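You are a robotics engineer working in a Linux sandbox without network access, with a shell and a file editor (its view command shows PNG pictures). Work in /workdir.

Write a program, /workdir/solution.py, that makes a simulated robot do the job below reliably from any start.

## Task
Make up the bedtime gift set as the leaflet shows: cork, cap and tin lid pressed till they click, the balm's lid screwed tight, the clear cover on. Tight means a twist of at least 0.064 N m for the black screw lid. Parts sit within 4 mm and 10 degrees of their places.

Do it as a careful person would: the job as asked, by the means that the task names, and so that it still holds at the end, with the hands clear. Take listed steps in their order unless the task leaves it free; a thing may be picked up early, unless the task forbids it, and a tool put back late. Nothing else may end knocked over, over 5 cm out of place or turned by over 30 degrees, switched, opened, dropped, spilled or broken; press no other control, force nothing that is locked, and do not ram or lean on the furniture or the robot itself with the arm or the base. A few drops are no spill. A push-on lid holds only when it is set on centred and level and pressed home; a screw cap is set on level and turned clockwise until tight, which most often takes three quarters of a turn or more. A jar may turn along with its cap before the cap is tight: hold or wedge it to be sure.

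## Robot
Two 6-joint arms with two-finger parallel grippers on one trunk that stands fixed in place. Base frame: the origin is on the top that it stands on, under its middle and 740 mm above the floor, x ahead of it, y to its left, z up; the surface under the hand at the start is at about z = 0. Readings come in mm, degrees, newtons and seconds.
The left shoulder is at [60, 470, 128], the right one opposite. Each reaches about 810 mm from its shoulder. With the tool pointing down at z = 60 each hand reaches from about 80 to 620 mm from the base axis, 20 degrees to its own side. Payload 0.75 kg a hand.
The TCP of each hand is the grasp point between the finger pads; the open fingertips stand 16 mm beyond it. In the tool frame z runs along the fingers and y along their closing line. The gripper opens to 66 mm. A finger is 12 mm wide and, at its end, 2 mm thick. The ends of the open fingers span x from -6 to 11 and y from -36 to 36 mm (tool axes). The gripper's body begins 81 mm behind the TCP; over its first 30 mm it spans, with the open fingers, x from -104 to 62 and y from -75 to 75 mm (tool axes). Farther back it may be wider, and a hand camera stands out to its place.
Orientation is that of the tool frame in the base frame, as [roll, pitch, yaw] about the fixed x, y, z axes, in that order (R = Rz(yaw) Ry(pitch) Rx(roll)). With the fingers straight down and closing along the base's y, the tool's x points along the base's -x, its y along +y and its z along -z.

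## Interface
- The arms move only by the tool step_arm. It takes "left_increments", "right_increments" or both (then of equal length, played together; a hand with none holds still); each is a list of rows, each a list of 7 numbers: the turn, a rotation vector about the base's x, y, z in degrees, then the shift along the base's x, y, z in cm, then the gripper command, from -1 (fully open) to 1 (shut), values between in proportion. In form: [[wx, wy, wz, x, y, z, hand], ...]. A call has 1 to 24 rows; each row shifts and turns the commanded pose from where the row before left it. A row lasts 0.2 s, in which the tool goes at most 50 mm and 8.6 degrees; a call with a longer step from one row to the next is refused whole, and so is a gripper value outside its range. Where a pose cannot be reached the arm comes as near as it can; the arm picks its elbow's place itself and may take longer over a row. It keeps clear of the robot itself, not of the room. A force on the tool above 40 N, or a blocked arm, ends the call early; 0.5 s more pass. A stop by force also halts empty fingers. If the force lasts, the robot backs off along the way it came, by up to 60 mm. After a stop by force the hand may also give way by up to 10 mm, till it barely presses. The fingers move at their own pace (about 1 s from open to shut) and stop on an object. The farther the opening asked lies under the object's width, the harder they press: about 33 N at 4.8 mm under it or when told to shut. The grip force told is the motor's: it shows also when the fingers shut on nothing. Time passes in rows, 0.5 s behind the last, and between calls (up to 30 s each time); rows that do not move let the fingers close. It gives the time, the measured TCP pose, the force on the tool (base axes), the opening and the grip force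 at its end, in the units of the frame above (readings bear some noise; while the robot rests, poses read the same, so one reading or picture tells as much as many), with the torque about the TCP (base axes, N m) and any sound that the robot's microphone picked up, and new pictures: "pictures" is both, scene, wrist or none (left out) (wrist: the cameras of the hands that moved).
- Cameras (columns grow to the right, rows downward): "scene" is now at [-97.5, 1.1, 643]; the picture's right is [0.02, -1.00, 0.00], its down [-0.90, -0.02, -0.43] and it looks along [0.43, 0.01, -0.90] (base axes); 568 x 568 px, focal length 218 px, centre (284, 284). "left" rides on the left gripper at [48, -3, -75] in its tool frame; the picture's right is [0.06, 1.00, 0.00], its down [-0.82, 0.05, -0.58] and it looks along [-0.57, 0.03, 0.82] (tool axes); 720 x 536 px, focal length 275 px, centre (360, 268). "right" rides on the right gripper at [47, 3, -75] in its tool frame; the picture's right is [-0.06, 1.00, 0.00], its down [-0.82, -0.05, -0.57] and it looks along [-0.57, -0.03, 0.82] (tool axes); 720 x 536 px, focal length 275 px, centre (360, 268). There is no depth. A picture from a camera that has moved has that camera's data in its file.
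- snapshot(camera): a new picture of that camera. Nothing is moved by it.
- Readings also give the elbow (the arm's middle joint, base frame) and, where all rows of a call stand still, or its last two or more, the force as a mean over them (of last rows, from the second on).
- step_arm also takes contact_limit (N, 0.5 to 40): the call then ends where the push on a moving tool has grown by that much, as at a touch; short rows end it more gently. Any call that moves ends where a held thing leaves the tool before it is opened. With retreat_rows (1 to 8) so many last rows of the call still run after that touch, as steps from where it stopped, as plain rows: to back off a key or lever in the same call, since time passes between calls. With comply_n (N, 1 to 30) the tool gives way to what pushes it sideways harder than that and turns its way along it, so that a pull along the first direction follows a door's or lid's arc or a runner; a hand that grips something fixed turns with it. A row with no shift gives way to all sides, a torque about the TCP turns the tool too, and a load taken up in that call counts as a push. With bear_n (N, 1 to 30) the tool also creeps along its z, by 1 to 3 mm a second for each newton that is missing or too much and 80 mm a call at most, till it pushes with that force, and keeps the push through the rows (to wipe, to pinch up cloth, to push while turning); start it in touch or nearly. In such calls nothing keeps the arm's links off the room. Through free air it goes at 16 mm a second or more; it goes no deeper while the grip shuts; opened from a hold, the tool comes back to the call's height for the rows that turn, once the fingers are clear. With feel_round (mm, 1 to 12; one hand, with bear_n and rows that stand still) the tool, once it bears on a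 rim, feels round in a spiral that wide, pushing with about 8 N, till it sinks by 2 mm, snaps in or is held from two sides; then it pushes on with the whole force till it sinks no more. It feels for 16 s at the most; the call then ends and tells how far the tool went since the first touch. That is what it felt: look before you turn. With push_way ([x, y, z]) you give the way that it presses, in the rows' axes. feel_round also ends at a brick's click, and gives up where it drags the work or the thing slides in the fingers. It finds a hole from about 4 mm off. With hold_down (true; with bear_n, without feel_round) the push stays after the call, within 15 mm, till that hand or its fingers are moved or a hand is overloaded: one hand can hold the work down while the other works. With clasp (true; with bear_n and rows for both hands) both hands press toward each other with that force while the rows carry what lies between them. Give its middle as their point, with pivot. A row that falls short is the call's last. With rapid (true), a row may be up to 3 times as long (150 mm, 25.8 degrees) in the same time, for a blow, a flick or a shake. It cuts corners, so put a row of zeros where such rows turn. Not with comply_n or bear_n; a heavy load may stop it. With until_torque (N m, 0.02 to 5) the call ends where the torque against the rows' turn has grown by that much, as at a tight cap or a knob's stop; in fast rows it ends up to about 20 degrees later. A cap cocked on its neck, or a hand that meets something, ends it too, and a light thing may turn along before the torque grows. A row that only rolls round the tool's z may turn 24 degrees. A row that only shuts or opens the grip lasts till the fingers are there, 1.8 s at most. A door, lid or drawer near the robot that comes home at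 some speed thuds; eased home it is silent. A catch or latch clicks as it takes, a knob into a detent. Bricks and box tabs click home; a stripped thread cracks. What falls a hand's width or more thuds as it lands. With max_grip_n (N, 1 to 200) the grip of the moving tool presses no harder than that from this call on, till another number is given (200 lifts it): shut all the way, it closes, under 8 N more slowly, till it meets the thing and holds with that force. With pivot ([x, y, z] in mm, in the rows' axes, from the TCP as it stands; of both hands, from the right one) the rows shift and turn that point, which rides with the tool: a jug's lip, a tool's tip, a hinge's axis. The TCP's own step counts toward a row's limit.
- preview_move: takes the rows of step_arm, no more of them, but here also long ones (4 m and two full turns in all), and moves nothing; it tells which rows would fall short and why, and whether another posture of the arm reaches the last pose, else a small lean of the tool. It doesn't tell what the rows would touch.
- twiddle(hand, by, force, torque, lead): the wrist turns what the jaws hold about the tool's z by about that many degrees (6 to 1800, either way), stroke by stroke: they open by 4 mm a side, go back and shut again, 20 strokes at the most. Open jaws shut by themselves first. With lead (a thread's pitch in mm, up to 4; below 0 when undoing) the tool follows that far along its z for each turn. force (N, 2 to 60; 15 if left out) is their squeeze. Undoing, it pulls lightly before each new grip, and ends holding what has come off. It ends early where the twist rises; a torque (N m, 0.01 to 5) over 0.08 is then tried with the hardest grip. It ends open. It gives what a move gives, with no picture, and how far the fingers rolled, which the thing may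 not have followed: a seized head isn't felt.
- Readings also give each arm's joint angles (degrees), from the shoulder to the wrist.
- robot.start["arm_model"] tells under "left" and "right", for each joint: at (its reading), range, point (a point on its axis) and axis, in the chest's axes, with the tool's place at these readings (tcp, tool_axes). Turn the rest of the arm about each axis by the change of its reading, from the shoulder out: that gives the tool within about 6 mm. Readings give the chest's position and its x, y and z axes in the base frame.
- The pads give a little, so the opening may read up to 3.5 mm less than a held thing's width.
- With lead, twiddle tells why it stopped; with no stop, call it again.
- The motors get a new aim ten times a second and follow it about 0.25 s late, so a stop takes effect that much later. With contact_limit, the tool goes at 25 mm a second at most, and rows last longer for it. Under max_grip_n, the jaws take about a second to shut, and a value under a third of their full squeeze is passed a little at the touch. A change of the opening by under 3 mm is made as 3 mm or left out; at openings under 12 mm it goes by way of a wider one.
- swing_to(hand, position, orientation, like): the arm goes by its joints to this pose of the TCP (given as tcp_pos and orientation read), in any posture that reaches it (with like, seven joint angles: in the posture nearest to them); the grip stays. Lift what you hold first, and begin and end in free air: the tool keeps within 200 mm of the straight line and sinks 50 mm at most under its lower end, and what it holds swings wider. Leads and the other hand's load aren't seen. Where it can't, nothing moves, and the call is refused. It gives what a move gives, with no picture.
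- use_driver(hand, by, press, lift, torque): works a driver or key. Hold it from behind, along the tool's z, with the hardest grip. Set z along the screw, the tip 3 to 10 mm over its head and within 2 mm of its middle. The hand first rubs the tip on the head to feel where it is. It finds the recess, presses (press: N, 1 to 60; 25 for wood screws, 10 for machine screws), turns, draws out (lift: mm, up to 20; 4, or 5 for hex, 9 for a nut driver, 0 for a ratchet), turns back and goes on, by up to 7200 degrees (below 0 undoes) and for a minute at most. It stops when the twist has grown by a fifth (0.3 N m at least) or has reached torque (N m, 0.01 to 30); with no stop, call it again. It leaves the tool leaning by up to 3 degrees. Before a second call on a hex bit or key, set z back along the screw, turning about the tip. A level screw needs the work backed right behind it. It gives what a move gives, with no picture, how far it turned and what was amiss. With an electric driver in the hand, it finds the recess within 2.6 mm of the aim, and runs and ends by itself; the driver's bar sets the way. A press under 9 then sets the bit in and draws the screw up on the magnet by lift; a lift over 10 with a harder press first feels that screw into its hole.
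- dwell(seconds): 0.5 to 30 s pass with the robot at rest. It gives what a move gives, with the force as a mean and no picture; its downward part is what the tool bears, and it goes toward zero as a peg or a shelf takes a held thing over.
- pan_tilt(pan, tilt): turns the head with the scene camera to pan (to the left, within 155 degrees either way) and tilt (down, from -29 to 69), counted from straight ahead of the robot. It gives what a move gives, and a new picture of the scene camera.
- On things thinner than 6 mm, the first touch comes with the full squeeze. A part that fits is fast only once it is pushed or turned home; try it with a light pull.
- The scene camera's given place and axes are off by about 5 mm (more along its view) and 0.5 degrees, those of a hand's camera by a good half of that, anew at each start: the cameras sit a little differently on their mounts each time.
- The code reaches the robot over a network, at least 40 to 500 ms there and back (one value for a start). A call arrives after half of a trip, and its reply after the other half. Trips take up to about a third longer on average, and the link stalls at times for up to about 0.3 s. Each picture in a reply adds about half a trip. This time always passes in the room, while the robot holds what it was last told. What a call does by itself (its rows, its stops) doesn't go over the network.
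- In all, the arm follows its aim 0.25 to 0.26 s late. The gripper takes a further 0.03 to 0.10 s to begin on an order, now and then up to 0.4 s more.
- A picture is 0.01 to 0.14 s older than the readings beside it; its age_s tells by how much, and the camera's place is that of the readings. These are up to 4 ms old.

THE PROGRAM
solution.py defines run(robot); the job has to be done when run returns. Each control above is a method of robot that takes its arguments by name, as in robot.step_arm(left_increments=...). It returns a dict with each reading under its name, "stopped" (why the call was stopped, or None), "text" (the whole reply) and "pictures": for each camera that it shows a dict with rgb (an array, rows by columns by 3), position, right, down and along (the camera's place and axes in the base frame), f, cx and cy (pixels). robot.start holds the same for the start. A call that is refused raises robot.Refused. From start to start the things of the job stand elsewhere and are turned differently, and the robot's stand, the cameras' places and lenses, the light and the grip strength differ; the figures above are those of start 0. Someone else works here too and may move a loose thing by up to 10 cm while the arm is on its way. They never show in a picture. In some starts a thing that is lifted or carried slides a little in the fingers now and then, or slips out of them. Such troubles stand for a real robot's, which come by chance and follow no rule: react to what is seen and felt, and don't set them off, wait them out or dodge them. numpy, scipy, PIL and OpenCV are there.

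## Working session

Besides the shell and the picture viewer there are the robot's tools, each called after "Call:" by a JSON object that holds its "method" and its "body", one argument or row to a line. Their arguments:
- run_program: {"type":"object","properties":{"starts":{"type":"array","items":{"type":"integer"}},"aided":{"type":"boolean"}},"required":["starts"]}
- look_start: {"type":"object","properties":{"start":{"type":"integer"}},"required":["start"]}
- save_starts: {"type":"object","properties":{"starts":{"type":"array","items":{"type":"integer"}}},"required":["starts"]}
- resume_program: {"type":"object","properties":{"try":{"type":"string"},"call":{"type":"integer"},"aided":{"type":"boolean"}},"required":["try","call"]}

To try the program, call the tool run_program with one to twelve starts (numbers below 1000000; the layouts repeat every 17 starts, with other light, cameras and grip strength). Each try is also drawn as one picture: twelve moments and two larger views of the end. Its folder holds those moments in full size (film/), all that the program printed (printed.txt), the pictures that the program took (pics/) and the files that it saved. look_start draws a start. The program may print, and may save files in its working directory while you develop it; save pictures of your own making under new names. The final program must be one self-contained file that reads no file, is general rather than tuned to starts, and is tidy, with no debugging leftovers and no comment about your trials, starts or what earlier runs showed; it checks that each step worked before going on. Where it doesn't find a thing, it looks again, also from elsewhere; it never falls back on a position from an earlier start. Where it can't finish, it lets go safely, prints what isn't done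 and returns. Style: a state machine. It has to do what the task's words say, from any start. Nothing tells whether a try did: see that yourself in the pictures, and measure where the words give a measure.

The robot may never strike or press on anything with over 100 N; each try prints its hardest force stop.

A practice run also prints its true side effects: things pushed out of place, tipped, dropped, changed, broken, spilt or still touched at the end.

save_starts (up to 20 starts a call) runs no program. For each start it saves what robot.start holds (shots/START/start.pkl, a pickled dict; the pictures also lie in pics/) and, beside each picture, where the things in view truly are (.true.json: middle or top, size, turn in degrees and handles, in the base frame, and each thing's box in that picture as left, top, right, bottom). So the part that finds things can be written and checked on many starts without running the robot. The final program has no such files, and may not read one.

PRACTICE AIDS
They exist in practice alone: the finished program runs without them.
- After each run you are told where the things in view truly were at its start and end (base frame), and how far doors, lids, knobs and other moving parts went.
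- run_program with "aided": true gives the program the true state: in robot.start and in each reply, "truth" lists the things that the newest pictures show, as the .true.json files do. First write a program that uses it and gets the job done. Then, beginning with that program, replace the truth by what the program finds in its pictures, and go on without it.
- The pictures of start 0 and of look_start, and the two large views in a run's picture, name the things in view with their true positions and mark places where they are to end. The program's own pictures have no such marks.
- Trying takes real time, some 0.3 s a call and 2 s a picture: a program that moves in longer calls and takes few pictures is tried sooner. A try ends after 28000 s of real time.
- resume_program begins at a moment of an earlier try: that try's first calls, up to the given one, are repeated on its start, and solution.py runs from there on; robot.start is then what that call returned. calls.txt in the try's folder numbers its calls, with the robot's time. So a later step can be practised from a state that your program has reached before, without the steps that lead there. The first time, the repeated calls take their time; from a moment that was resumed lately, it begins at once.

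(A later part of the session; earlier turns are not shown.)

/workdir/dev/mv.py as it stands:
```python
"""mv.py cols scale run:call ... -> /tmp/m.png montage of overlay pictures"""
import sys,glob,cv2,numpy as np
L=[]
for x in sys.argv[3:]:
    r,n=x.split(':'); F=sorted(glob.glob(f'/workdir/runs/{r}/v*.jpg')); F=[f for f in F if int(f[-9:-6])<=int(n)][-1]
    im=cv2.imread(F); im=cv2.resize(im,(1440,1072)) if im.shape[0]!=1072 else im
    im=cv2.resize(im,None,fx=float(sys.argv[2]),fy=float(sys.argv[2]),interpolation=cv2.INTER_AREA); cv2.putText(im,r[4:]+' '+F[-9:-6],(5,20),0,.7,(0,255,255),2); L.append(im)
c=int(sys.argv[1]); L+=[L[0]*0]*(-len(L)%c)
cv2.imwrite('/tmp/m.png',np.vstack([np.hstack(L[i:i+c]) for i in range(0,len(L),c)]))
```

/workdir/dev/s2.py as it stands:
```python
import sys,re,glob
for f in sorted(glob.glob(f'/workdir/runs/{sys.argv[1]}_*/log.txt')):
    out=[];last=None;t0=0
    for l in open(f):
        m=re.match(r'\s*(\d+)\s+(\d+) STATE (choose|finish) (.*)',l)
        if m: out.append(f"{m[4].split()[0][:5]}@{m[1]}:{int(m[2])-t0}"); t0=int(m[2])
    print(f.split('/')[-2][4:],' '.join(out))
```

```bash
cd /workdir; cat src/e_view.py; cat dev/trace.py dev/main.py dev/lg.sh dev/ld.py; ls runs
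```

```text
# ---------------------------------------------------------------- matching shapes to pictures

def camera_pose(picture):
    axes = np.array([picture["right"], picture["down"], picture["along"]]).T
    return frame(rot(rotvec(axes)), picture["position"])


def sample(image, at):
    """The image's values at these pixel positions; zero outside it."""
    at = np.asarray(at, np.float32)
    flat = at.reshape(-1, 2)
    rows = np.pad(flat, ((0, -len(flat) % 256 or 256), (0, 0))).reshape(-1, 256, 2)
    values = cv2.remap(image, rows, None, cv2.INTER_LINEAR)
    return values.reshape(-1, *image.shape[2:])[:len(flat)].reshape(at.shape[:-1] + image.shape[2:])


class Match:
    """A pose of a shape in a camera's axes, and how the picture bears it out."""

    def __init__(self, pose, seen=0.0, support=0.0, information=None, pull=None, surprise=0.0):
        self.pose = pose
        self.seen = seen  # the share of its lines that is in sight
        self.support = support  # the share of those that lies on edges of the picture
        self.information, self.pull, self.surprise = information, pull, surprise
        self.merit = support - 0.004 * surprise


class View:
    """One picture, with the body of the camera that took it."""

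    def __init__(self, picture, camera):
        self.camera = camera
        self.rgb = picture["rgb"]
        self.f = picture["f"]
        self.centre = np.array([picture["cx"], picture["cy"]]) - 0.5
        self.size = np.array(self.rgb.shape[1::-1])
        self.image = cv2.GaussianBlur(self.rgb.astype(np.float32), (0, 0), 0.6)
        tone = np.log(cv2.GaussianBlur(self.image, (0, 0), 0.6) + 25)
        gx, gy = cv2.Sobel(tone, -1, 1, 0) / 8, cv2.Sobel(tone, -1, 0, 1) / 8
        xx, yy, xy = ((a * b) @ np.ones(3, np.float32) for a, b in ((gx, gx), (gy, gy), (gx, gy)))
        self.grain = {0: np.dstack([xx - yy, 2 * xy]) / (xx + yy + np.float32(0.035 ** 2))[..., None]}

    def project(self, points):
        return self.f * points[..., :2] / np.maximum(points[..., 2:], 1) + self.centre

    def agreement(self, pixels, normals, blur):
        """Near 1 where an edge runs across the normal, near -1 where one runs along it."""
        if blur not in self.grain:
            self.grain[blur] = cv2.GaussianBlur(self.grain[0], (0, 0), blur) * max(1, 0.6 * blur)
        nx, ny = normals[..., 0], normals[..., 1]
        grain = sample(self.grain[blur], pixels)
        return grain[..., 0] * (nx * nx - ny * ny) + grain[..., 1] * 2 * nx * ny

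    def shown(self, pose, points, blockers):
        """Which points of a thing at this pose are in the picture and not hidden."""
        points = apply(pose, points)
        pixels = self.project(points)
        free = (points[:, 2] > 15) & ((pixels > 4) & (pixels < self.size - 5)).all(1)
        for shape, place in blockers:
            free[free] = ~shape.hides(place[:3, 3], apply(place, points[free]), 0.6)
        return free

    def lines(self, shape, pose, blockers, most=320):
        """Points on the shape's lines that are in sight, the lines' ways, and the share in sight."""
        eye = inv(pose)[:3, 3]
        step = np.clip(shape.radius * self.f / norm(eye) / 28, 2.5, 6) / self.f
        points, ways = shape.edges(eye, step)
        keep = np.flatnonzero(self.shown(pose, points, blockers))
        seen = len(keep) / len(points) if len(keep) >= 14 else 0.0
        keep = keep[np.linspace(0, len(keep) - 1, min(most, len(keep))).astype(int)]
        return points[keep], ways[keep], seen

    def trace(self, pose, points, ways):
        """The points' pixels, the lines' normals there, and the pixels' moves per move of the pose."""
        seen = apply(pose, points)
        lens = np.zeros((len(seen), 2, 3))
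        lens[:, 0, 0] = lens[:, 1, 1] = 1
        lens[:, :, 2] = -seen[:, :2] / seen[:, 2:]
        by_shift = (lens * (self.f / seen[:, 2])[:, None, None]) @ pose[:3, :3]
        along = np.einsum("nij,nj->ni", by_shift, ways)
        along /= np.linalg.norm(along, axis=1)[:, None] + 1e-9
        moves = np.concatenate([by_shift, np.cross(points[:, None], by_shift)], axis=2)
        return self.project(seen), along[:, ::-1] * (1, -1), moves

    def snap(self, pixels, normals, reach):
        """How far along the normals the nearest clear edges lie, and how clear they are."""
        steps = np.arange(-reach - 1, reach + 1.01, 0.5)
        across = pixels[:, None] + normals[:, None] * steps[:, None]
        beside = normals[:, None, ::-1] * (1.3, -1.3)
        colours = sum(sample(self.image, across + k * beside) for k in (-1, 0, 1)) / 3
        slope = np.linalg.norm(colours[:, 2:] - colours[:, :-2], axis=2)
        left, middle, right = slope[:, :-2], slope[:, 1:-1], slope[:, 2:]
        steps = steps[2:-2]
        merit = np.sqrt(middle) * (middle >= left) * (middle > right) * np.exp(-(steps / reach) ** 2)
        best = np.arange(len(pixels)), merit.argmax(1)
        a, b, c = left[best], middle[best], right[best]
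        offsets = steps[best[1]] + 0.5 * np.clip(0.5 * (a - c) / (a - 2 * b + c - 1e-6), -0.5, 0.5)
        return offsets, (merit[best] > 0) * b ** 2 / (b ** 2 + 6.0 ** 2)

    def candidates(self, shape, pose, covariance, blockers):
        """The few poses within the doubt whose lines lie best on edges of the picture."""
        points, ways, seen = self.lines(shape, pose, blockers, most=110)
        if not seen:
            return []
        pixels, normals, moves = self.trace(pose, points, ways)
        root = np.linalg.cholesky(covariance)
        across = np.einsum("ni,nij->nj", normals, moves) @ root
        _, reach, axes = np.linalg.svd(across / np.sqrt(len(points)), full_matrices=False)
        if reach[0] < 0.7:
            return [pose]
        basis = root @ axes.T * (reach > 0.15)
        if not shape.period:
            basis[5] = 0
        flow = (moves @ basis).reshape(-1, 6).astype(np.float32)
        dice = np.random.default_rng(0)
        best, width = np.zeros((1, 6)), np.full(6, 1.5)
        for blur in [b for b in (4, 2) if reach[0] > 1.5 * b] + [1]:
            tries = best[dice.integers(len(best), size=1500)] + dice.normal(size=(1500, 6)) * width
            tries = np.vstack([best, tries])
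            shifted = pixels + (tries.astype(np.float32) @ flow.T).reshape(len(tries), -1, 2)
            score = self.agreement(shifted, normals, blur).mean(1) - 0.004 * (tries ** 2).sum(1)
            best = tries[distinct(tries * reach, score, 1.5 * blur, 12 if blur > 1 else 3)]
            width = np.minimum(0.6 * blur / (reach + 1e-9), 0.7)
        return [moved(pose, basis @ b) for b in best]

    def polish(self, shape, pose, expected, covariance, blockers):
        """Settles the pose on the picture's edges, held by what was expected."""
        stiffness = np.linalg.inv(covariance)
        for reach, renew in ((3.5, True), (2.5, False), (2, True), (1.5, False)):
            if renew:
                points, ways, seen = self.lines(shape, pose, blockers)
                if not seen:
                    return Match(pose)
            pixels, normals, moves = self.trace(pose, points, ways)
            offsets, clarity = self.snap(pixels, normals, reach)
            A = np.einsum("ni,nij->nj", normals, moves)
            astray, step = motion(pose, expected), np.zeros(6)
            for _ in range(4):
                misses = offsets - A @ step
                weights = clarity / (1 + (misses / (0.25 * reach)) ** 2) / 0.3 ** 2 * min(1, 40 / len(A))
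                information = A.T @ (A * weights[:, None])
                step = np.linalg.solve(information + stiffness,
                                       A.T @ (weights * offsets) - stiffness @ astray)
            pose = moved(pose, step)
        misses = offsets - A @ step
        agreement = np.clip(self.agreement(pixels + moves @ step, normals, 0), 0, 1)
        support = np.mean(np.sqrt(agreement) * np.exp(-(misses / 0.9) ** 2) * (clarity > 0))
        return Match(pose, seen, support, information, A.T @ (weights * misses),
                     (astray + step) @ stiffness @ (astray + step))

    def match(self, shape, expected, covariance, blockers):
        matches = [self.polish(shape, pose, expected, covariance, blockers)
                   for pose in self.candidates(shape, expected, covariance, blockers)]
        return max(matches, key=lambda m: m.merit, default=Match(expected))

    def narrowed(self, shape, pose, covariance, within):
        """The covariance, given that the shape lies within so many pixels of the right place."""
        moves = self.trace(pose, shape.corners, shape.corners)[2].reshape(-1, 6)
        return np.linalg.inv(np.linalg.inv(covariance) + moves.T @ moves / len(moves) / within ** 2)

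    def tinted(self, colours):
        """1 where the picture has one of these colours."""
        hue, saturation, brightness = cv2.split(cv2.cvtColor(self.image / 255, cv2.COLOR_RGB2HSV))
        masks = [((hue - h[0]) % 360 <= h[1] - h[0]) & (s[0] <= saturation) & (saturation <= s[1])
                 & (v[0] <= brightness) & (brightness <= v[1] + 0.01)
                 for h, s, v in (COLOURS[colour] for colour in colours)]
        return np.float32(np.any(masks, axis=0))

    def floor(self, height, step):
        """The points at that height, in the base frame, that every step-th pixel looks at."""
        eye = self.camera.pose()
        pixels = np.mgrid[:self.size[0]:step, :self.size[1]:step].reshape(2, -1).T
        rays = np.c_[(pixels - self.centre) / self.f, np.ones(len(pixels))] @ eye[:3, :3].T
        rays = rays[rays[:, 2] < -0.3]
        return eye[:3, 3] + rays * (height - eye[2, 3]) / rays[:, 2:]

    def sweep(self, shape, tints, spots, yaws, blockers):
        """The poses, of these spots and yaws, at which the shape's colours and lines show best."""
        base, core = inv(self.camera.pose()), shape.core()
        colours, least = tints
        shares = sample(self.tinted(colours), self.project(apply(base, spots[:, None] + core))).mean(1)
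        fitting = shares >= least
        fitting[fitting] = self.shown(base, spots[fitting] + core[-7:].mean(0), blockers)
        spots, shares = spots[fitting], shares[fitting]
        reach, found = max(35, 0.6 * shape.radius), []
        for middle in spots[distinct(spots, shares, reach, 60 if shape.radius < 50 else 6)]:
            near = spots[np.linalg.norm(spots - middle, axis=1) < reach]
            steps = np.float32((near - middle) @ base[:3, :3].T)[:, None]
            for yaw in yaws:
                pose = base @ upright(*middle, yaw)
                points, ways, seen = self.lines(shape, pose, blockers, most=70)
                if seen > 0.2:
                    normals = self.trace(pose, points, ways)[1]
                    pixels = self.project(np.float32(apply(pose, points)) + steps)
                    scores = self.agreement(pixels, normals, 2).mean(1) * min(1, 0.4 + seen)
                    found.append((*near[scores.argmax()], yaw, scores.max()))
        found = np.reshape(found, (-1, 5))
        places = found[:, :4] * (1, 1, 1, np.radians(shape.radius))
        return [upright(*found[i, :4]) for i in distinct(places, found[:, 4], 0.25 * shape.radius, 4)]


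def distinct(points, scores, apart, count):
    """The indices of the best points that lie at least so far from one another."""
    scores, chosen = np.array(scores, float), []
    while len(chosen) < count and len(scores) and scores.max() > -np.inf:
        chosen.append(scores.argmax())
        scores[np.linalg.norm(points - points[chosen[-1]], axis=1) < apart] = -np.inf
    return chosen


# ---------------------------------------------------------------- DEV
import pickle, time
np.set_printoptions(precision=2, suppress=True, linewidth=200, sign=' ')
DEV = dict(calls=0, t=0, shots={}, n=0)
TRUE = {'box':'purple gift box base','foam':'pink foam insert','salts jar':'bath salts jar','mist bottle':'pillow mist bottle','candle tin':'travel candle tin','purple roll-on':'purple roll-on oil','green roll-on':'green roll-on oil','balm jar':'square balm jar','tea caddy':'teal tea caddy','cork':'cork stopper','spray cap':'white spray cap','tin lid':'copper tin lid','screw lid':'black screw lid','cover':'clear gift cover','goods board':'gift goods board','packaging board':'gift packaging board','leaflet':'gift set leaflet'}


def note(*a):
    f = lambda x: f'{x:.2f}' if isinstance(x, (float, np.floating)) else str(x)
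    with open('log.txt', 'a') as o:
        o.write(f"{DEV['calls']:3d} {DEV['t']:5.0f} " + ' '.join(map(f, a)) + '\n')


def deg6(d):
    return np.r_[d[:3], np.degrees(d[3:])]


def trace_state(job, state):
    if state in ('approach', 'carry', 'press', 'screw') and not job.troubles:
        checkpoint(job, state)
    note('STATE', state, job.part and job.part.name)
    if state == 'choose' and not job.part:
        for n, p in job.world.parts.items():
            T = job.robot.pose(n)
            note('  map', n, f'{p.trust:.2f}', None if p.value is None else deg6(gap(p.pose(), T))[[0, 1, 2, 5]] if T is not None else p.pose()[:3, 3])


def trace_fit(world, view, part, m, extra, good, least):
    if m.seen < .12 or (least > .5 and not good):
        return
    pose = world.belief.guess(part, view.camera)[0]
    note(f"   fit {part.name} {'ok' if good else 'BAD'} s{m.support:.2f} v{m.seen:.2f} u{m.surprise:.0f}", 'wide' if np.any(extra) else '', deg6(motion(m.pose, pose)))
    trace_draw(world, view, part, m.pose, good)


def trace_search(world, view, part, m):
    note(f"   search {part.name} w{weight(m):.2f} s{m.support:.2f} v{m.seen:.2f}", '' if m.pose is None else (view.camera.pose() @ m.pose)[:3, 3]) if weight(m) > .3 else 0
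    if weight(m) > .35: trace_draw(world, view, part, m.pose, weight(m) >= .5)


def trace_draw(world, view, part, pose, good):
    if not hasattr(view, 'canvas'):
        view.canvas = cv2.resize((255 * (view.rgb / 255.) ** .75).astype(np.uint8)[..., ::-1], None, fx=2, fy=2, interpolation=cv2.INTER_CUBIC)
        DEV['n'] += 1
        view.file = f"v{DEV['calls']:03d}_{DEV['n'] % 10}.jpg"
    pts = view.lines(part.looks, pose, world.blockers(view, *world.laden(part)[0]))[0]
    for u in view.project(apply(pose, pts)) * 2 + .5:
        cv2.circle(view.canvas, tuple(np.int32(u * 16)), 16, (0, 255, 0) if good else (0, 0, 255), -1, cv2.LINE_AA, 4)
    cv2.imwrite(view.file, view.canvas, [cv2.IMWRITE_JPEG_QUALITY, 85])


class Spy:
    def __init__(s, robot):
        s.r = robot; s.start = robot.start; s.Refused = robot.Refused; s.truth = {}; s.see(robot.start)

    def see(s, r):
        for t in r.get('truth') or []:
            s.truth[t['name']] = t
        DEV['t'] = r.get('time_s', DEV['t'])

    def __getattr__(s, name):
        f = getattr(s.r, name)
        def g(*a, **k):
            r = f(*a, **k); DEV['calls'] += 1; s.see(r)
            with open('replies.pkl', 'ab') as o:
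                pickle.dump((DEV['calls'], name, k, {q: v for q, v in r.items() if q != 'pictures'}), o)
            odd = {q: v for q, v in r.items() if v and not q.startswith(('left_', 'right_', 'chest', 'head', 'left joints', 'right joints')) and q not in ('pictures', 'text', 'truth', 'time_s', 'taken', 'stops so far')}
            if odd:
                note('!!', name, odd)
            return r
        return g

    def told(s, name):
        t = s.truth.get(TRUE[name])
        return t and (t['centre'], t['yaw'], t['tilt'], t['foot_top_z'])

    def pose(s, name):
        t = s.truth.get(TRUE[name])
        return t and upright(*t['centre'][:2], t['foot_top_z'][0], wrap(t['yaw'] + 90, 180)) @ shift(-20.5 * (name == 'leaflet'), 0, 0)


def checkpoint(job, tag=''):
    arms = list(job.world.arms.values()); keep = [job.world.robot] + [a.reply for a in arms]
    job.world.robot = job.robot = None
    for a in arms:
        a.robot = None; a.reply = {k: v for k, v in a.reply.items() if k != 'pictures'}
    class P(pickle.Pickler):
        def reducer_override(self, o):
            return NotImplemented
        def persistent_id(self, o):
            if isinstance(o, type) and globals().get(o.__name__) is o: return 'class', o.__name__
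            for n, sh in SHAPES.items():
                if o is sh: return 'shape', n
    import copyreg, io
    b = io.BytesIO(); P(b, 4).dump((job, DEV['calls']))
    open(f"state{DEV['calls']:03d}.pkl", 'wb').write(b.getvalue())
    job.world.robot = job.robot = keep[0]
    for a, r in zip(arms, keep[1:]):
        a.robot = keep[0]; a.reply = r
    note('CHECKPOINT', tag)


def restore(data, robot):
    import io
    class U(pickle.Unpickler):
        def persistent_load(self, p):
            return globals()[p[1]] if p[0] == 'class' else SHAPES[p[1]] if p[0] == 'shape' else fingers(66)
    job, DEV['calls'] = U(io.BytesIO(data)).load()
    job.world.robot = job.robot = robot
    for a in job.world.arms.values():
        a.robot = robot
    return job


def run(robot):
    Job(Spy(robot)).run()
#!/bin/bash
# lg.sh run from to [exclude regex]
awk -v a=$2 -v b=$3 '$1>=a && $1<=b' /workdir/runs/$1/log.txt | sed -E "s/\"[a-z]* joints allow a turn about the tool's z of\": \[[-0-9., ]*\],? ?//; s/'stops so far': '[^']*',? ?//; s/\(the readings are from.*//" | grep -v '{}$' | grep -Ev "${4:-XXXX}" | sed -E 's/ +/ /g; s/\[ /[/g; s/ \]/]/g' | cut -c1-${W:-170}
"""load a run's own code, checkpoints and pictures"""
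import sys,pickle,json,glob,os,io,numpy as np,cv2
from k1 import replies
def code(path):
    G={'__name__':'sol'}; exec(compile(open(path).read(),path,'exec'),G); return G
class Replay:
    class Refused(Exception): pass
    def __init__(s,run):
        s.run=run; A=replies(run); s.R={n:r for n,_,_,r in A}; s.calls={n:(name,k) for n,name,k,_ in A}; s.truth={}
        files=sorted({int(os.path.basename(f).split('_')[0]) for f in glob.glob(f'/workdir/runs/{run}/pics/*.png')})[1:]
        withpic=[n for n,name,k,_ in A if name in ('snapshot','pan_tilt') or k.get('pictures','none')!='none']
        if len(files)!=len(withpic): print('picture count differs',len(files),len(withpic))
        s.file=dict(zip(withpic,files)); s.file[0]=0
    def reply(s,n):
        r=dict(s.R[n]); r['pictures']={}
        for f in glob.glob(f'/workdir/runs/{s.run}/pics/{s.file[n]:03d}_*.png') if n in s.file else []:
            p=json.load(open(f[:-3]+'json')); p['rgb']=cv2.imread(f)[...,::-1].copy(); r['pictures'][f[:-4].split('_')[-1]]=p
        return r
def load(run,n,G=None):
    G=G or code(f'/workdir/runs/{run}/solution.py'); rb=Replay(run)
    job=G['restore'](open(f'/workdir/runs/{run}/state{n:03d}.pkl','rb').read(),rb)
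    for k in ('note','trace_fit','trace_search'): G[k]=lambda *a:None
    return G,job,rb
002_start1
003_start0
004_start0
005_start0
006_start0
006_start2
007_start0
007_start1
007_start2
008_start0
008_start1
008_start2
008_start3
009_start0
009_start1
009_start13
009_start2
010_start0
010_start1
010_start2
010_start3
011_start0
011_start2
012_start0
013_start0
013_start1
013_start2
013_start3
013_start5
013_start8
014_start0
014_start1
014_start13
014_start2
014_start5
014_start8
015_start0
015_start10
015_start16
015_start3
015_start5
015_start8
016_start11
016_start12
016_start14
016_start3
016_start4
016_start6
016_start7
016_start9
```

```bash
cd /workdir; python3 dev/s2.py 016 | cut -c1-250; grep -n "STATE\|TROUBLE" runs/016_start4/log.txt | cut -c1-140 | sed -n 30,120p
```

```text
start11 None@12:76 foam@27:48 salts@45:50 mist@57:36 candl@71:39 tin@91:52 spray@115:57 cork@154:89 balm@170:44 tea@188:44 screw@284:239 green@300:42 purpl@315:44 cover@438:943
start12 None@12:66 foam@25:49 salts@42:44 mist@53:34 candl@70:41 tin@93:59 spray@115:53 cork@135:50 balm@147:36 tea@160:41 screw@257:166 green@271:42 purpl@285:40 cover@488:517 cover@488:0
start14 None@12:88 foam@36:72 salts@51:39 mist@72:47 candl@86:35 tin@106:49 spray@127:49 cork@148:52 balm@160:34 tea@187:88 screw@285:217 green@300:70 purpl@313:66 cover@371:208 cover@371:0
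start3 None@12:84 foam@23:43 salts@37:38 mist@52:37 candl@65:36 tin@90:54 spray@112:50 cork@152:84 balm@165:35 tea@178:34 screw@273:190 green@287:38 purpl@302:39
start4 None@12:78 foam@25:51 salts@39:44 mist@52:42 candl@65:40 tin@87:59 spray@163:158
start6 None@12:84 foam@26:50 salts@44:45 mist@58:39 candl@71:36 tin@91:47 spray@113:51 cork@137:57 balm@151:38 tea@165:41 screw@256:186 green@268:54 purpl@281:56 cover@329:121 cover@329:0
start7 None@33:248 foam@47:50
start9 None@12:90 foam@24:43 salts@39:39 mist@53:37 candl@70:39 tin@92:50 spray@115:52 cork@155:80 balm@171:40 tea@185:40 screw@281:155 green@297:42 purpl@311:39 cover@390:1119
256: 65   255 STATE choose candle tin
258: 65   255 STATE approach tin lid
270: 66   260 STATE grasp tin lid
278: 70   272 STATE carry tin lid
282: 71   276 STATE insert tin lid
293: 75   287 STATE release tin lid
294: 76   290 STATE inspect tin lid
300: 77   292 STATE press tin lid
308: 86   312 STATE inspect tin lid
313: 87   314 STATE choose tin lid
315: 87   314 STATE approach spray cap
324: 88   319 STATE grasp spray cap
335: 95   334 STATE carry spray cap
340: 96   338 STATE insert spray cap
358:101   352 STATE release spray cap
359:102   355 STATE inspect spray cap
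366:103   358 STATE press spray cap
377:116   383 TROUBLE press the spray cap has not clicked
378:116   383 STATE recover spray cap
379:118   387 STATE inspect spray cap
385:119   389 STATE press spray cap
395:131   413 TROUBLE press the spray cap has not clicked
396:131   413 STATE recover spray cap
397:133   417 STATE inspect spray cap
403:136   420 STATE press spray cap
413:148   444 TROUBLE press the spray cap has not clicked
414:148   444 STATE recover spray cap
415:150   447 STATE inspect spray cap
421:153   450 STATE press spray cap
429:162   469 STATE inspect spray cap
435:163   472 STATE choose spray cap
437:163   472 STATE approach cork
444:164   478 STATE grasp cork
451:167   488 STATE carry cork
455:169   496 STATE insert cork
509:195   559 STATE release cork
510:196   562 STATE inspect cork
525:199   572 TROUBLE inspect the cork does not sit in its place
526:199   572 STATE recover cork
527:201   576 STATE approach cork
588:215   646 TROUBLE approach no grip on the cork leaves room for the hand
589:215   646 STATE recover cork
590:217   651 STATE approach cork
674:239   736 TROUBLE approach the cork is not to be seen
675:239   736 STATE recover cork
676:241   740 STATE approach cork
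759:264   826 TROUBLE approach the cork is not to be seen
```

```bash
cd /workdir; W=150 dev/lg.sh 016_start7 0 400 "fit |search" | head -80; ls runs/016_start7 | head -60
```

```text
 0 0 STATE survey None
 33 248 STATE choose None
 33 248 map box 5.01 [-1.87 5.85 -0.48 0.66]
 33 248 map packaging board 5.60 [-8.93 2.9 2.9 0.67]
 33 248 map goods board 2.60 [6.3 5.85 1.28 1.46]
 33 248 map leaflet 0.50 [11.25 7.84 0.01 0.7]
 33 248 map foam 4.17 [-7.91 5.15 -2.73 0.78]
 33 248 map cover 0.66 [-9.58 8.43 2.68 1.16]
 33 248 map mist bottle 1.94 [6.79 7.21 -0.33 -0.21]
 33 248 map green roll-on 2.23 [3.75 6.01 0.68 -2.15]
 33 248 map purple roll-on 1.13 [8.28 4.59 0.14 1.85]
 33 248 map salts jar 1.49 [8. 7.11 1.1 0.48]
 33 248 map tea caddy 2.03 [5.49 5.27 -0.06 0.7]
 33 248 map candle tin 2.24 [4.11 7.6 -0.03 11.37]
 33 248 map balm jar 1.98 [6.69 5.39 0.18 1.71]
 33 248 map spray cap 1.39 [4.8 3.68 0.13 2.22]
 33 248 map cork 1.10 [7.86 2.93 -0.41 0.91]
 33 248 map tin lid 2.38 [3.41 5.58 0.14 1.7]
 33 248 map screw lid 1.58 [6.82 3.95 0.48 -0.99]
 33 248 CHECKPOINT approach
 33 248 STATE approach foam
 35 259 TROUBLE approach no grip on the foam leaves room for the hand
 35 259 STATE recover foam
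 36 264 STATE approach foam
 37 266 TROUBLE approach no grip on the foam leaves room for the hand
 37 266 STATE recover foam
 38 271 STATE approach foam
 39 272 TROUBLE approach no grip on the foam leaves room for the hand
 39 272 STATE recover foam
 40 276 STATE approach foam
 41 278 TROUBLE approach no grip on the foam leaves room for the hand
 41 278 STATE recover foam
 42 283 STATE approach foam
 43 284 TROUBLE approach no grip on the foam leaves room for the hand
 43 284 STATE recover foam
 44 289 STATE approach foam
 45 291 TROUBLE approach no grip on the foam leaves room for the hand
 45 291 STATE recover foam
 46 296 STATE approach foam
 47 298 TROUBLE approach no grip on the foam leaves room for the hand
 47 298 STATE finish foam
calls.txt
film.png
log.txt
printed.txt
replies.pkl
solution.py
state033.pkl
v000_1.jpg
v000_2.jpg
v000_3.jpg
v000_4.jpg
v000_5.jpg
v005_6.jpg
v006_7.jpg
v007_8.jpg
v008_9.jpg
v010_0.jpg
v011_1.jpg
v012_2.jpg
v013_3.jpg
v014_4.jpg
v015_5.jpg
v017_6.jpg
v018_7.jpg
v020_8.jpg
v021_9.jpg
v023_0.jpg
v024_1.jpg
v026_2.jpg
v027_3.jpg
v028_4.jpg
v029_5.jpg
v030_6.jpg
v031_7.jpg
v033_8.jpg
v035_9.jpg
v037_0.jpg
v039_1.jpg
v041_2.jpg
v043_3.jpg
v045_4.jpg
v047_5.jpg
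```

```bash
cd /workdir; W=190 dev/lg.sh 016_start4 88 216 "fit |search" 
```

```text
 88 319 STATE grasp spray cap
 89 324 grip err [-0.02 1.78 0.02 0.11 0.04 0.2] [-0.6, 1.2, 6.2]
 90 325 grip err [0.17 1.77 0.53 0.17 -0.04 0.29] [1.1, -1.2, 5.0]
 91 327 grip err [1.45 0.21 1.47 -0.03 -0.37 -0.3] [-3.3, -0.5, 3.6]
 92 328 grip err [0.24 1.34 1.56 0.17 -0.17 0.26] [-2.5, -4.1, 0.7]
 93 329 grip err [0.93 0.84 1.56 0.17 -0.17 -0.14] [-1.6, -0.7, -1.0]
 94 331 closed 23.80 of 25 force 32.40
 95 334 in hand vs plan [1.63 -0.04 1.43 -0.05 0.21 0.03] width 23.80
 95 334 CHECKPOINT carry
 95 334 STATE carry spray cap
 96 338 STATE insert spray cap
 98 344 hover [-0.07 1.58 -3.42 0.22 -0.17 0.] over 3.42
 99 346 hover [-0.3 0.66 -3.73 -0. -0.23 0.] over 3.73
100 350 sunk 8.73 [0.89 -0.24 6.16 -0.77 0.53 -0.23] [-8.5, -14.2, -1.7]
101 352 down [0.54 0.42 0.51 -1.12 0.9 -0.21] [-9.8, -15.9, 0.5]
101 352 seen [0.47 0.29 0.79 -1.17 0.85 -0.26] entry 12.30 ([350.0, 26.0, 89.0], 97.0, 2, [76.0, 102.0])
101 352 STATE release spray cap
102 355 STATE inspect spray cap
103 358 RESULT spray cap True [0.09 0.17 1.16 0.08 -0.15 0.] ([350.0, 26.0, 89.0], 96.0, 0, [76.0, 101.0]) box ([314.0, 27.0, 17.0], -96.0, 0, [0.0, 34.0])
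103 358 CHECKPOINT press
103 358 STATE press spray cap
105 363 tip err [0.09 -0.27 -5.81 -0.33 0.21 -0.03]
106 366 touch [-0.02 1.1 5.47] [-1.9, -1.9, 3.0]
107 368 press 3 [-1.23 0.06 2.22] [0.0, 1.1, 3.1] ([350.0, 26.0, 89.0], 96.0, 0, [76.0, 101.0])
108 369 press 5.50 [-2.32 -1.35 -0.02] [5.8, 10.1, 14.5] ([349.0, 26.0, 89.0], 96.0, 2, [76.0, 102.0])
109 371 press 8 [-3.39 -1.48 -0.85] [-1.7, -1.6, 13.9] ([349.0, 26.0, 88.0], 96.0, 5, [74.0, 102.0])
110 373 press 10 [-3.18 -1.85 -1.34] [6.8, 13.3, 25.3] ([349.0, 26.0, 88.0], 96.0, 6, [74.0, 102.0])
111 375 press 12 [-4.21 -3.8 -1.67] [-8.5, -14.7, 16.4] ([348.0, 25.0, 88.0], 96.0, 8, [74.0, 103.0])
112 376 press 14 [-3.9 -2.5 -1.75] [5.2, 9.8, 30.4] ([348.0, 25.0, 88.0], 96.0, 7, [74.0, 103.0])
113 378 press 16 [-3.7 -2.6 -1.95] [4.5, 8.6, 35.7] ([349.0, 25.0, 88.0], 96.0, 6, [73.0, 102.0])
114 380 press 19 [-4.13 -3.26 -1.86] [1.3, 1.9, 38.2] ([348.0, 25.0, 88.0], 96.0, 7, [73.0, 103.0])
116 383 TROUBLE press the spray cap has not clicked
116 383 STATE recover spray cap
118 387 STATE inspect spray cap
119 389 RESULT spray cap True [0.1 0.07 1.14 -0.12 -0.17 0.] ([350.0, 27.0, 89.0], 96.0, 0, [76.0, 101.0]) box ([314.0, 27.0, 17.0], -96.0, 0, [0.0, 34.0])
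119 389 STATE press spray cap
121 395 tip err [0.19 -1.16 -3.91 -0.44 0.04 0.19]
122 398 touch [-0.45 0.01 4.26] [-3.4, -6.9, -0.3]
123 399 press 3 [-1.97 -2.16 0.4] [3.6, 6.3, 5.6] ([350.0, 26.0, 89.0], 96.0, 0, [76.0, 101.0])
124 401 press 5.50 [-3.55 -3.48 -0.14] [-5.2, -6.7, 7.9] ([349.0, 26.0, 89.0], 96.0, 6, [75.0, 104.0])
125 403 press 8 [-4.21 -3.92 -0.66] [-0.4, 2.0, 17.0] ([349.0, 26.0, 89.0], 97.0, 8, [74.0, 104.0])
126 405 press 10 [-4.53 -4.67 -0.88] [-7.8, -12.7, 13.6] ([349.0, 25.0, 89.0], 97.0, 8, [74.0, 104.0])
127 406 press 12 [-4.63 -4.27 -0.98] [-1.9, -2.7, 23.1] ([349.0, 26.0, 89.0], 97.0, 8, [74.0, 104.0])
128 408 press 14 [-4.97 -5.25 -1.8] [-3.3, -5.8, 25.3] ([348.0, 25.0, 89.0], 97.0, 10, [73.0, 104.0])
129 410 !! step_arm {'stopped': 'stopped in row 4 (right hand): the force on the tool passed its limit at 40 N 
131 413 TROUBLE press the spray cap has not clicked
131 413 STATE recover spray cap
133 417 STATE inspect spray cap
136 420 RESULT spray cap True [0.03 0.56 0.95 -0.07 -0.14 0.] ([350.0, 27.0, 89.0], 93.0, 0, [76.0, 101.0]) box ([314.0, 28.0, 17.0], -96.0, 0, [0.0, 34.0])
136 420 STATE press spray cap
138 426 tip err [-1.12 2.2 -1.26 0.12 -0.22 0.5]
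139 428 tip err [-0.51 1.2 -1.56 -0.08 -0.18 -0.22]
140 430 touch [1.06 -0.11 2.26] [-1.8, -4.4, 1.4]
141 432 press 3 [0.54 -0.35 0.41] [3.1, 5.5, 10.5] ([350.0, 27.0, 89.0], 94.0, 1, [76.0, 101.0])
142 434 press 5.50 [0.16 -1.09 -0.19] [4.5, 6.6, 17.4] ([350.0, 27.0, 88.0], 94.0, 3, [75.0, 102.0])
143 435 press 8 [-0.8 -2.35 -1.02] [0.4, -1.2, 19.7] ([349.0, 26.0, 88.0], 94.0, 5, [74.0, 102.0])
144 437 press 10 [-1.02 -2.81 -1.23] [0.6, 1.7, 23.8] ([349.0, 26.0, 88.0], 94.0, 6, [74.0, 102.0])
145 439 press 12 [-1.35 -2.89 -1.24] [-5.3, -9.3, 23.9] ([348.0, 26.0, 88.0], 94.0, 6, [74.0, 102.0])
146 441 !! step_arm {'stopped': 'stopped in row 4 (right hand): the force on the tool passed its limit at 40 N 
148 444 TROUBLE press the spray cap has not clicked
148 444 STATE recover spray cap
150 447 STATE inspect spray cap
153 450 RESULT spray cap True [0.02 -0.17 0.94 0.24 -0.4 0.] ([350.0, 27.0, 89.0], 93.0, 0, [76.0, 101.0]) box ([314.0, 28.0, 17.0], -96.0, 0, [0.0, 34.0])
153 450 STATE press spray cap
155 457 tip err [0.27 2.02 1.04 0.45 -0.09 0.26]
156 458 tip err [0.49 0.63 0.64 0.19 -0.13 -0.19]
157 461 touch [0.06 0.13 0.85] [-9.9, -14.2, 0.8]
158 462 press 3 [-0.04 0.03 0.45] [6.5, 12.3, 17.1] ([350.0, 27.0, 89.0], 93.0, 1, [76.0, 101.0])
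159 464 press 5.50 [-1.67 -1.27 -0.4] [-1.0, -2.4, 14.1] ([349.0, 27.0, 88.0], 93.0, 5, [74.0, 102.0])
160 466 !! step_arm {'heard': 'snap'}
160 466 press 8 [-1.26 -0.67 -0.88] [8.9, 14.6, 27.3] ([349.0, 27.0, 88.0], 93.0, 2, [74.0, 101.0])
162 469 STATE inspect spray cap
163 472 RESULT spray cap True [-0.2 0.1 -0.32 -0.02 0.04 -0.] ([350.0, 27.0, 88.0], 93.0, 0, [75.0, 100.0]) box ([314.0, 28.0, 17.0], -96.0, 0, [0.0, 34.0])
163 472 STATE choose spray cap
163 472 CHECKPOINT approach
163 472 STATE approach cork
163 472 plan right cork cost 12.26 yaw -78.07 54.39 lean 28.05 spin 135.00 stretch 0.92
164 478 STATE grasp cork
165 483 grip err [-0.97 0.28 0.52 -0.39 0.1 0.3] [0.9, 0.4, 6.8]
166 486 closed 29.40 of 35 force 7.10
167 488 in hand vs plan [-0.12 -0.29 1.5 -0.28 0.85 -0.01] width 28.10
167 488 CHECKPOINT carry
167 488 STATE carry cork
169 496 STATE insert cork
171 502 hover [-0.11 1.2 -2.93 0.31 0.03 0.] over 2.93
172 504 hover [-0.33 -0.62 -3.74 -0.32 0.19 0.] over 3.74
173 508 sunk 8.74 [0.24 -0.42 2.15 -0.52 0.18 -0.35] [-8.3, -15.4, -2.3]
174 510 down [0.65 -0.18 1.56 -0.44 0.12 -0.35] [-6.6, -14.3, 0.9]
174 510 seen [5.54 7.2 -2.23 -0.56 1.39 -5.97] entry 7.30 ([354.0, 90.0, 75.0], -142.0, 2, [64.0, 85.0])
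176 516 hover [-2.49 1.07 1.74 1.3 1.41 0.] over -1.74
178 522 hover [-1.16 0.51 -5.66 -0.3 0.09 0.] over 5.66
179 524 hover [-0.15 0.08 -5.89 -0.39 0.13 0.] over 5.89
180 527 sunk 10.89 [0.09 -0.26 12.85 0.08 -0.28 -0.2] [-2.0, -3.9, 2.1]
181 529 sunk 6 [0.15 0.27 12.88 0.09 -0.49 0.01] [0.6, -0.6, 1.7]
182 532 sunk 9 [-0.47 -0.14 11.91 -0.01 -0.03 -0.61] [-10.0, -19.5, -3.4]
183 532 seen [-0.28 -0.06 11.94 0.1 -0.04 -0.84] entry 7.30 ([348.0, 81.0, 89.0], -134.0, 1, [79.0, 100.0])
185 537 hover [0.2 0.45 -10.75 -0.52 0.31 -0.] over 10.75
187 543 hover [0.42 0.77 -6.44 -0.28 0.01 0.] over 6.44
188 546 hover [-0.31 -0.79 -7.76 -0.56 0.35 0.] over 7.76
189 547 hover [0.56 -1.12 -7.74 -0.55 0.35 0.] over 7.74
190 549 hover [1.81 -0.06 -6.63 -0.31 -0.06 0.] over 6.63
191 551 hover [-0.28 0.94 -6.96 -0.11 0.33 0.] over 6.96
192 552 hover [0.04 -0.58 -7.53 -0.67 0.11 0.] over 7.53
193 555 sunk 12.53 [0.55 1.2 6.71 0.18 0.03 -0.19] [0.5, 0.9, 3.8]
194 557 sunk 6 [-0.17 -0.06 2.86 -0.41 0.21 0.16] [-9.0, -16.5, -0.6]
195 559 down [0.26 0.44 2.76 -0.45 0.13 0.21] [0.9, 0.0, 6.4]
195 559 seen [0.52 0.31 2.72 -0.49 0.06 0.33] entry 7.30 ([349.0, 82.0, 80.0], -133.0, 1, [70.0, 91.0])
195 559 STATE release cork
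196 562 STATE inspect cork
197 565 RESULT cork False [0. 0. 0. 0. 0. 0.] ([353.0, 88.0, 78.0], -134.0, 32, [58.0, 98.0]) box ([314.0, 28.0, 17.0], -96.0, 0, [0.0, 34.0])
198 569 RESULT cork False [0. 0. 0. 0. 0. 0.] ([353.0, 88.0, 78.0], -134.0, 32, [58.0, 98.0]) box ([314.0, 28.0, 17.0], -96.0, 0, [0.0, 34.0])
199 572 RESULT cork False [0. 0. 0. 0. 0. 0.] ([353.0, 88.0, 78.0], -134.0, 32, [58.0, 98.0]) box ([314.0, 28.0, 17.0], -96.0, 0, [0.0, 34.0])
199 572 TROUBLE inspect the cork does not sit in its place
199 572 STATE recover cork
201 576 STATE approach cork
215 646 TROUBLE approach no grip on the cork leaves room for the hand
215 646 STATE recover cork
```

View /workdir/runs/016_start7/v000_3.jpg

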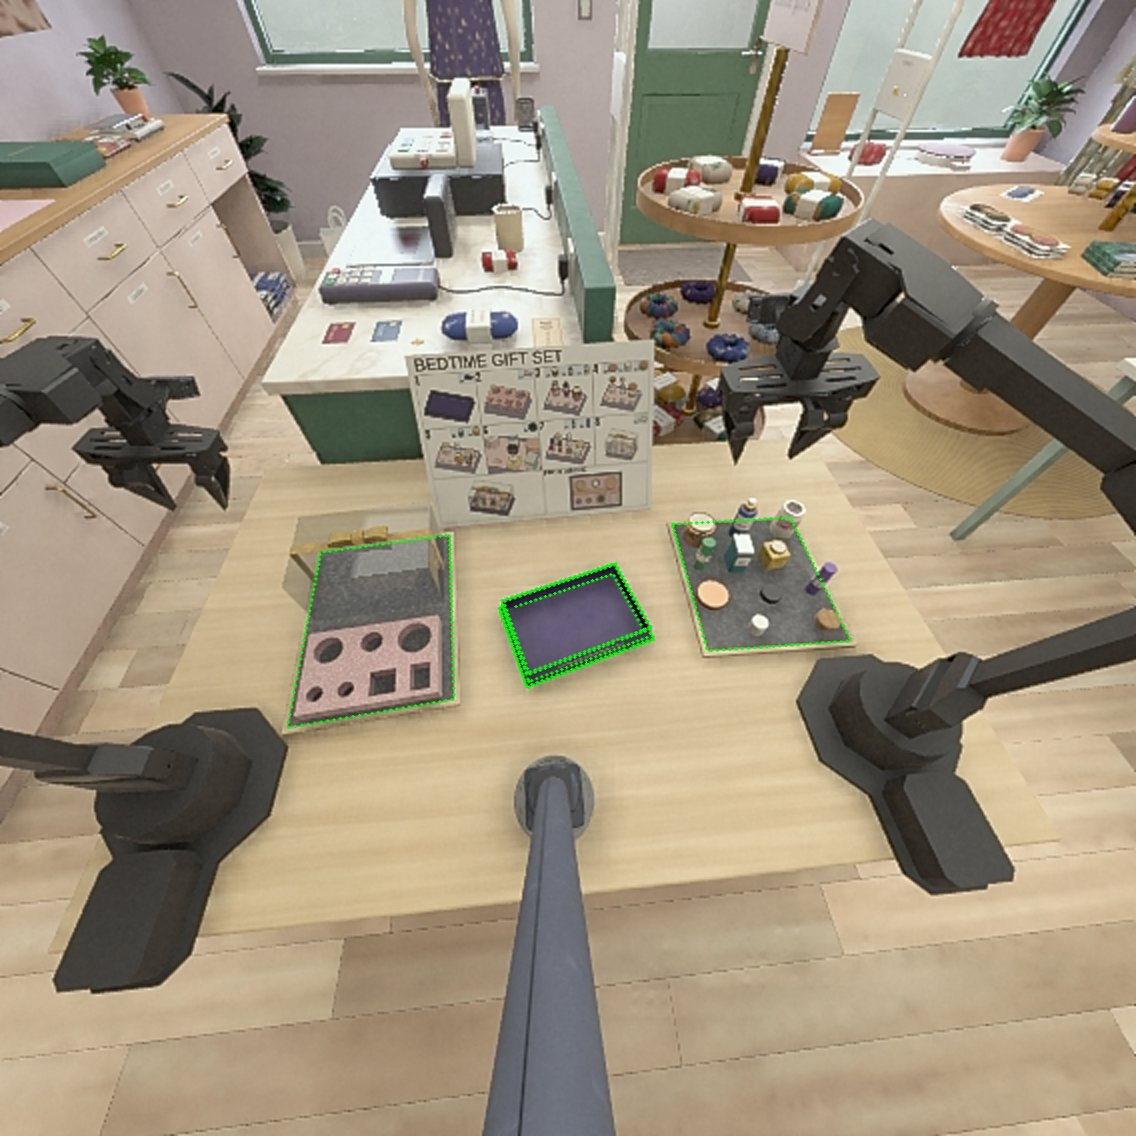

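```bash
cd /workdir; W=150 dev/lg.sh 016_start4 167 184; python3 dev/mv.py 2 0.5 016_start4:169 016_start4:171 016_start4:174 016_start4:176
```

```text
167 488 fit cork ok s0.65 v0.87 u4 [0.16 0.21 0.85 -0.58 0.13 -0.16]
167 488 in hand vs plan [-0.12 -0.29 1.5 -0.28 0.85 -0.01] width 28.10
167 488 CHECKPOINT carry
167 488 STATE carry cork
169 496 fit cork ok s0.59 v0.89 u1 [-0.02 0.11 0.08 -0.09 0.11 -0.11]
169 496 fit box ok s0.65 v0.29 u1 [-0.77 0.17 0.16 -0.09 -0.01 -0.05]
169 496 fit salts jar ok s0.85 v0.75 u0 [0.1 0.05 0.12 0.02 -0.16 -0.01]
169 496 STATE insert cork
171 502 fit cork ok s0.52 v0.89 u1 [-0.04 0.08 0. -0.02 0.08 -0.09]
171 502 fit box ok s0.55 v0.30 u2 [-0.07 -0.05 -0.07 -0.08 0.15 0.16]
171 502 fit salts jar ok s0.68 v0.44 u1 [0.18 0.05 -0.25 0. 0.03 -0.02]
171 502 hover [-0.11 1.2 -2.93 0.31 0.03 0.] over 2.93
172 504 fit cork ok s0.59 v0.90 u1 [-0.01 0.02 0.05 -0.03 0.06 -0.1]
172 504 fit box ok s0.59 v0.29 u2 [-0.11 -0.22 0.03 -0.12 0.04 0.03]
172 504 fit salts jar ok s0.78 v0.46 u1 [0.04 -0.24 -0.15 -0.08 0.02 -0.04]
172 504 hover [-0.33 -0.62 -3.74 -0.32 0.19 0.] over 3.74
173 508 sunk 8.74 [0.24 -0.42 2.15 -0.52 0.18 -0.35] [-8.3, -15.4, -2.3]
174 510 down [0.65 -0.18 1.56 -0.44 0.12 -0.35] [-6.6, -14.3, 0.9]
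174 510 fit cork ok s0.78 v0.59 u2 wide [1.87 -7.46 -3.78 1.09 -0.78 -5.67]
174 510 fit box ok s0.52 v0.30 u3 [-0.24 0.06 0.22 0.02 0.07 0.12]
174 510 fit salts jar ok s0.60 v0.42 u11 [-0.14 -1.41 -0.13 0.07 0.03 -0.06]
174 510 seen [5.54 7.2 -2.23 -0.56 1.39 -5.97] entry 7.30 ([354.0, 90.0, 75.0], -142.0, 2, [64.0, 85.0])
176 516 fit cork ok s0.72 v0.69 u0 wide [-0.5 -0.69 -0.29 -0.77 1.63 -2.26]
176 516 fit box ok s0.61 v0.32 u5 [-0.14 0.79 0.12 -0.07 -0.03 0.18]
176 516 fit salts jar ok s0.48 v0.34 u3 [-0.19 -0.81 0. 0.02 -0.01 -0.07]
176 516 hover [-2.49 1.07 1.74 1.3 1.41 0.] over -1.74
178 522 fit cork ok s0.65 v0.80 u1 [-0.01 -0.08 -0.03 -0.09 0.11 -0.2]
178 522 fit box ok s0.60 v0.30 u7 [0.02 0.52 0.18 -0.22 0.05 0.18]
178 522 fit foam ok s0.92 v0.12 u1 [0.06 0.3 -0.06 0.11 -0.09 0.12]
178 522 fit salts jar ok s0.60 v0.47 u1 [0.26 -0.09 0.16 -0.01 -0.04 -0.02]
178 522 hover [-1.16 0.51 -5.66 -0.3 0.09 0.] over 5.66
179 524 hover [-0.15 0.08 -5.89 -0.39 0.13 0.] over 5.89
180 527 sunk 10.89 [0.09 -0.26 12.85 0.08 -0.28 -0.2] [-2.0, -3.9, 2.1]
181 529 sunk 6 [0.15 0.27 12.88 0.09 -0.49 0.01] [0.6, -0.6, 1.7]
182 532 sunk 9 [-0.47 -0.14 11.91 -0.01 -0.03 -0.61] [-10.0, -19.5, -3.4]
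183 532 fit cork ok s0.64 v0.79 u0 [0.03 -0.02 -0.01 -0.03 -0.02 -0.13]
183 532 fit box ok s0.62 v0.31 u5 [-0.13 0.07 -0.01 -0.2 0.02 0.14]
183 532 fit foam ok s0.86 v0.13 u1 [-0.02 0.18 -0.07 -0.04 0. 0.13]
183 532 fit salts jar ok s0.56 v0.45 u1 [-0.05 -0.29 0.02 -0.04 -0.03 -0.01]
183 532 seen [-0.28 -0.06 11.94 0.1 -0.04 -0.84] entry 7.30 ([348.0, 81.0, 89.0], -134.0, 1, [79.0, 100.0])
```

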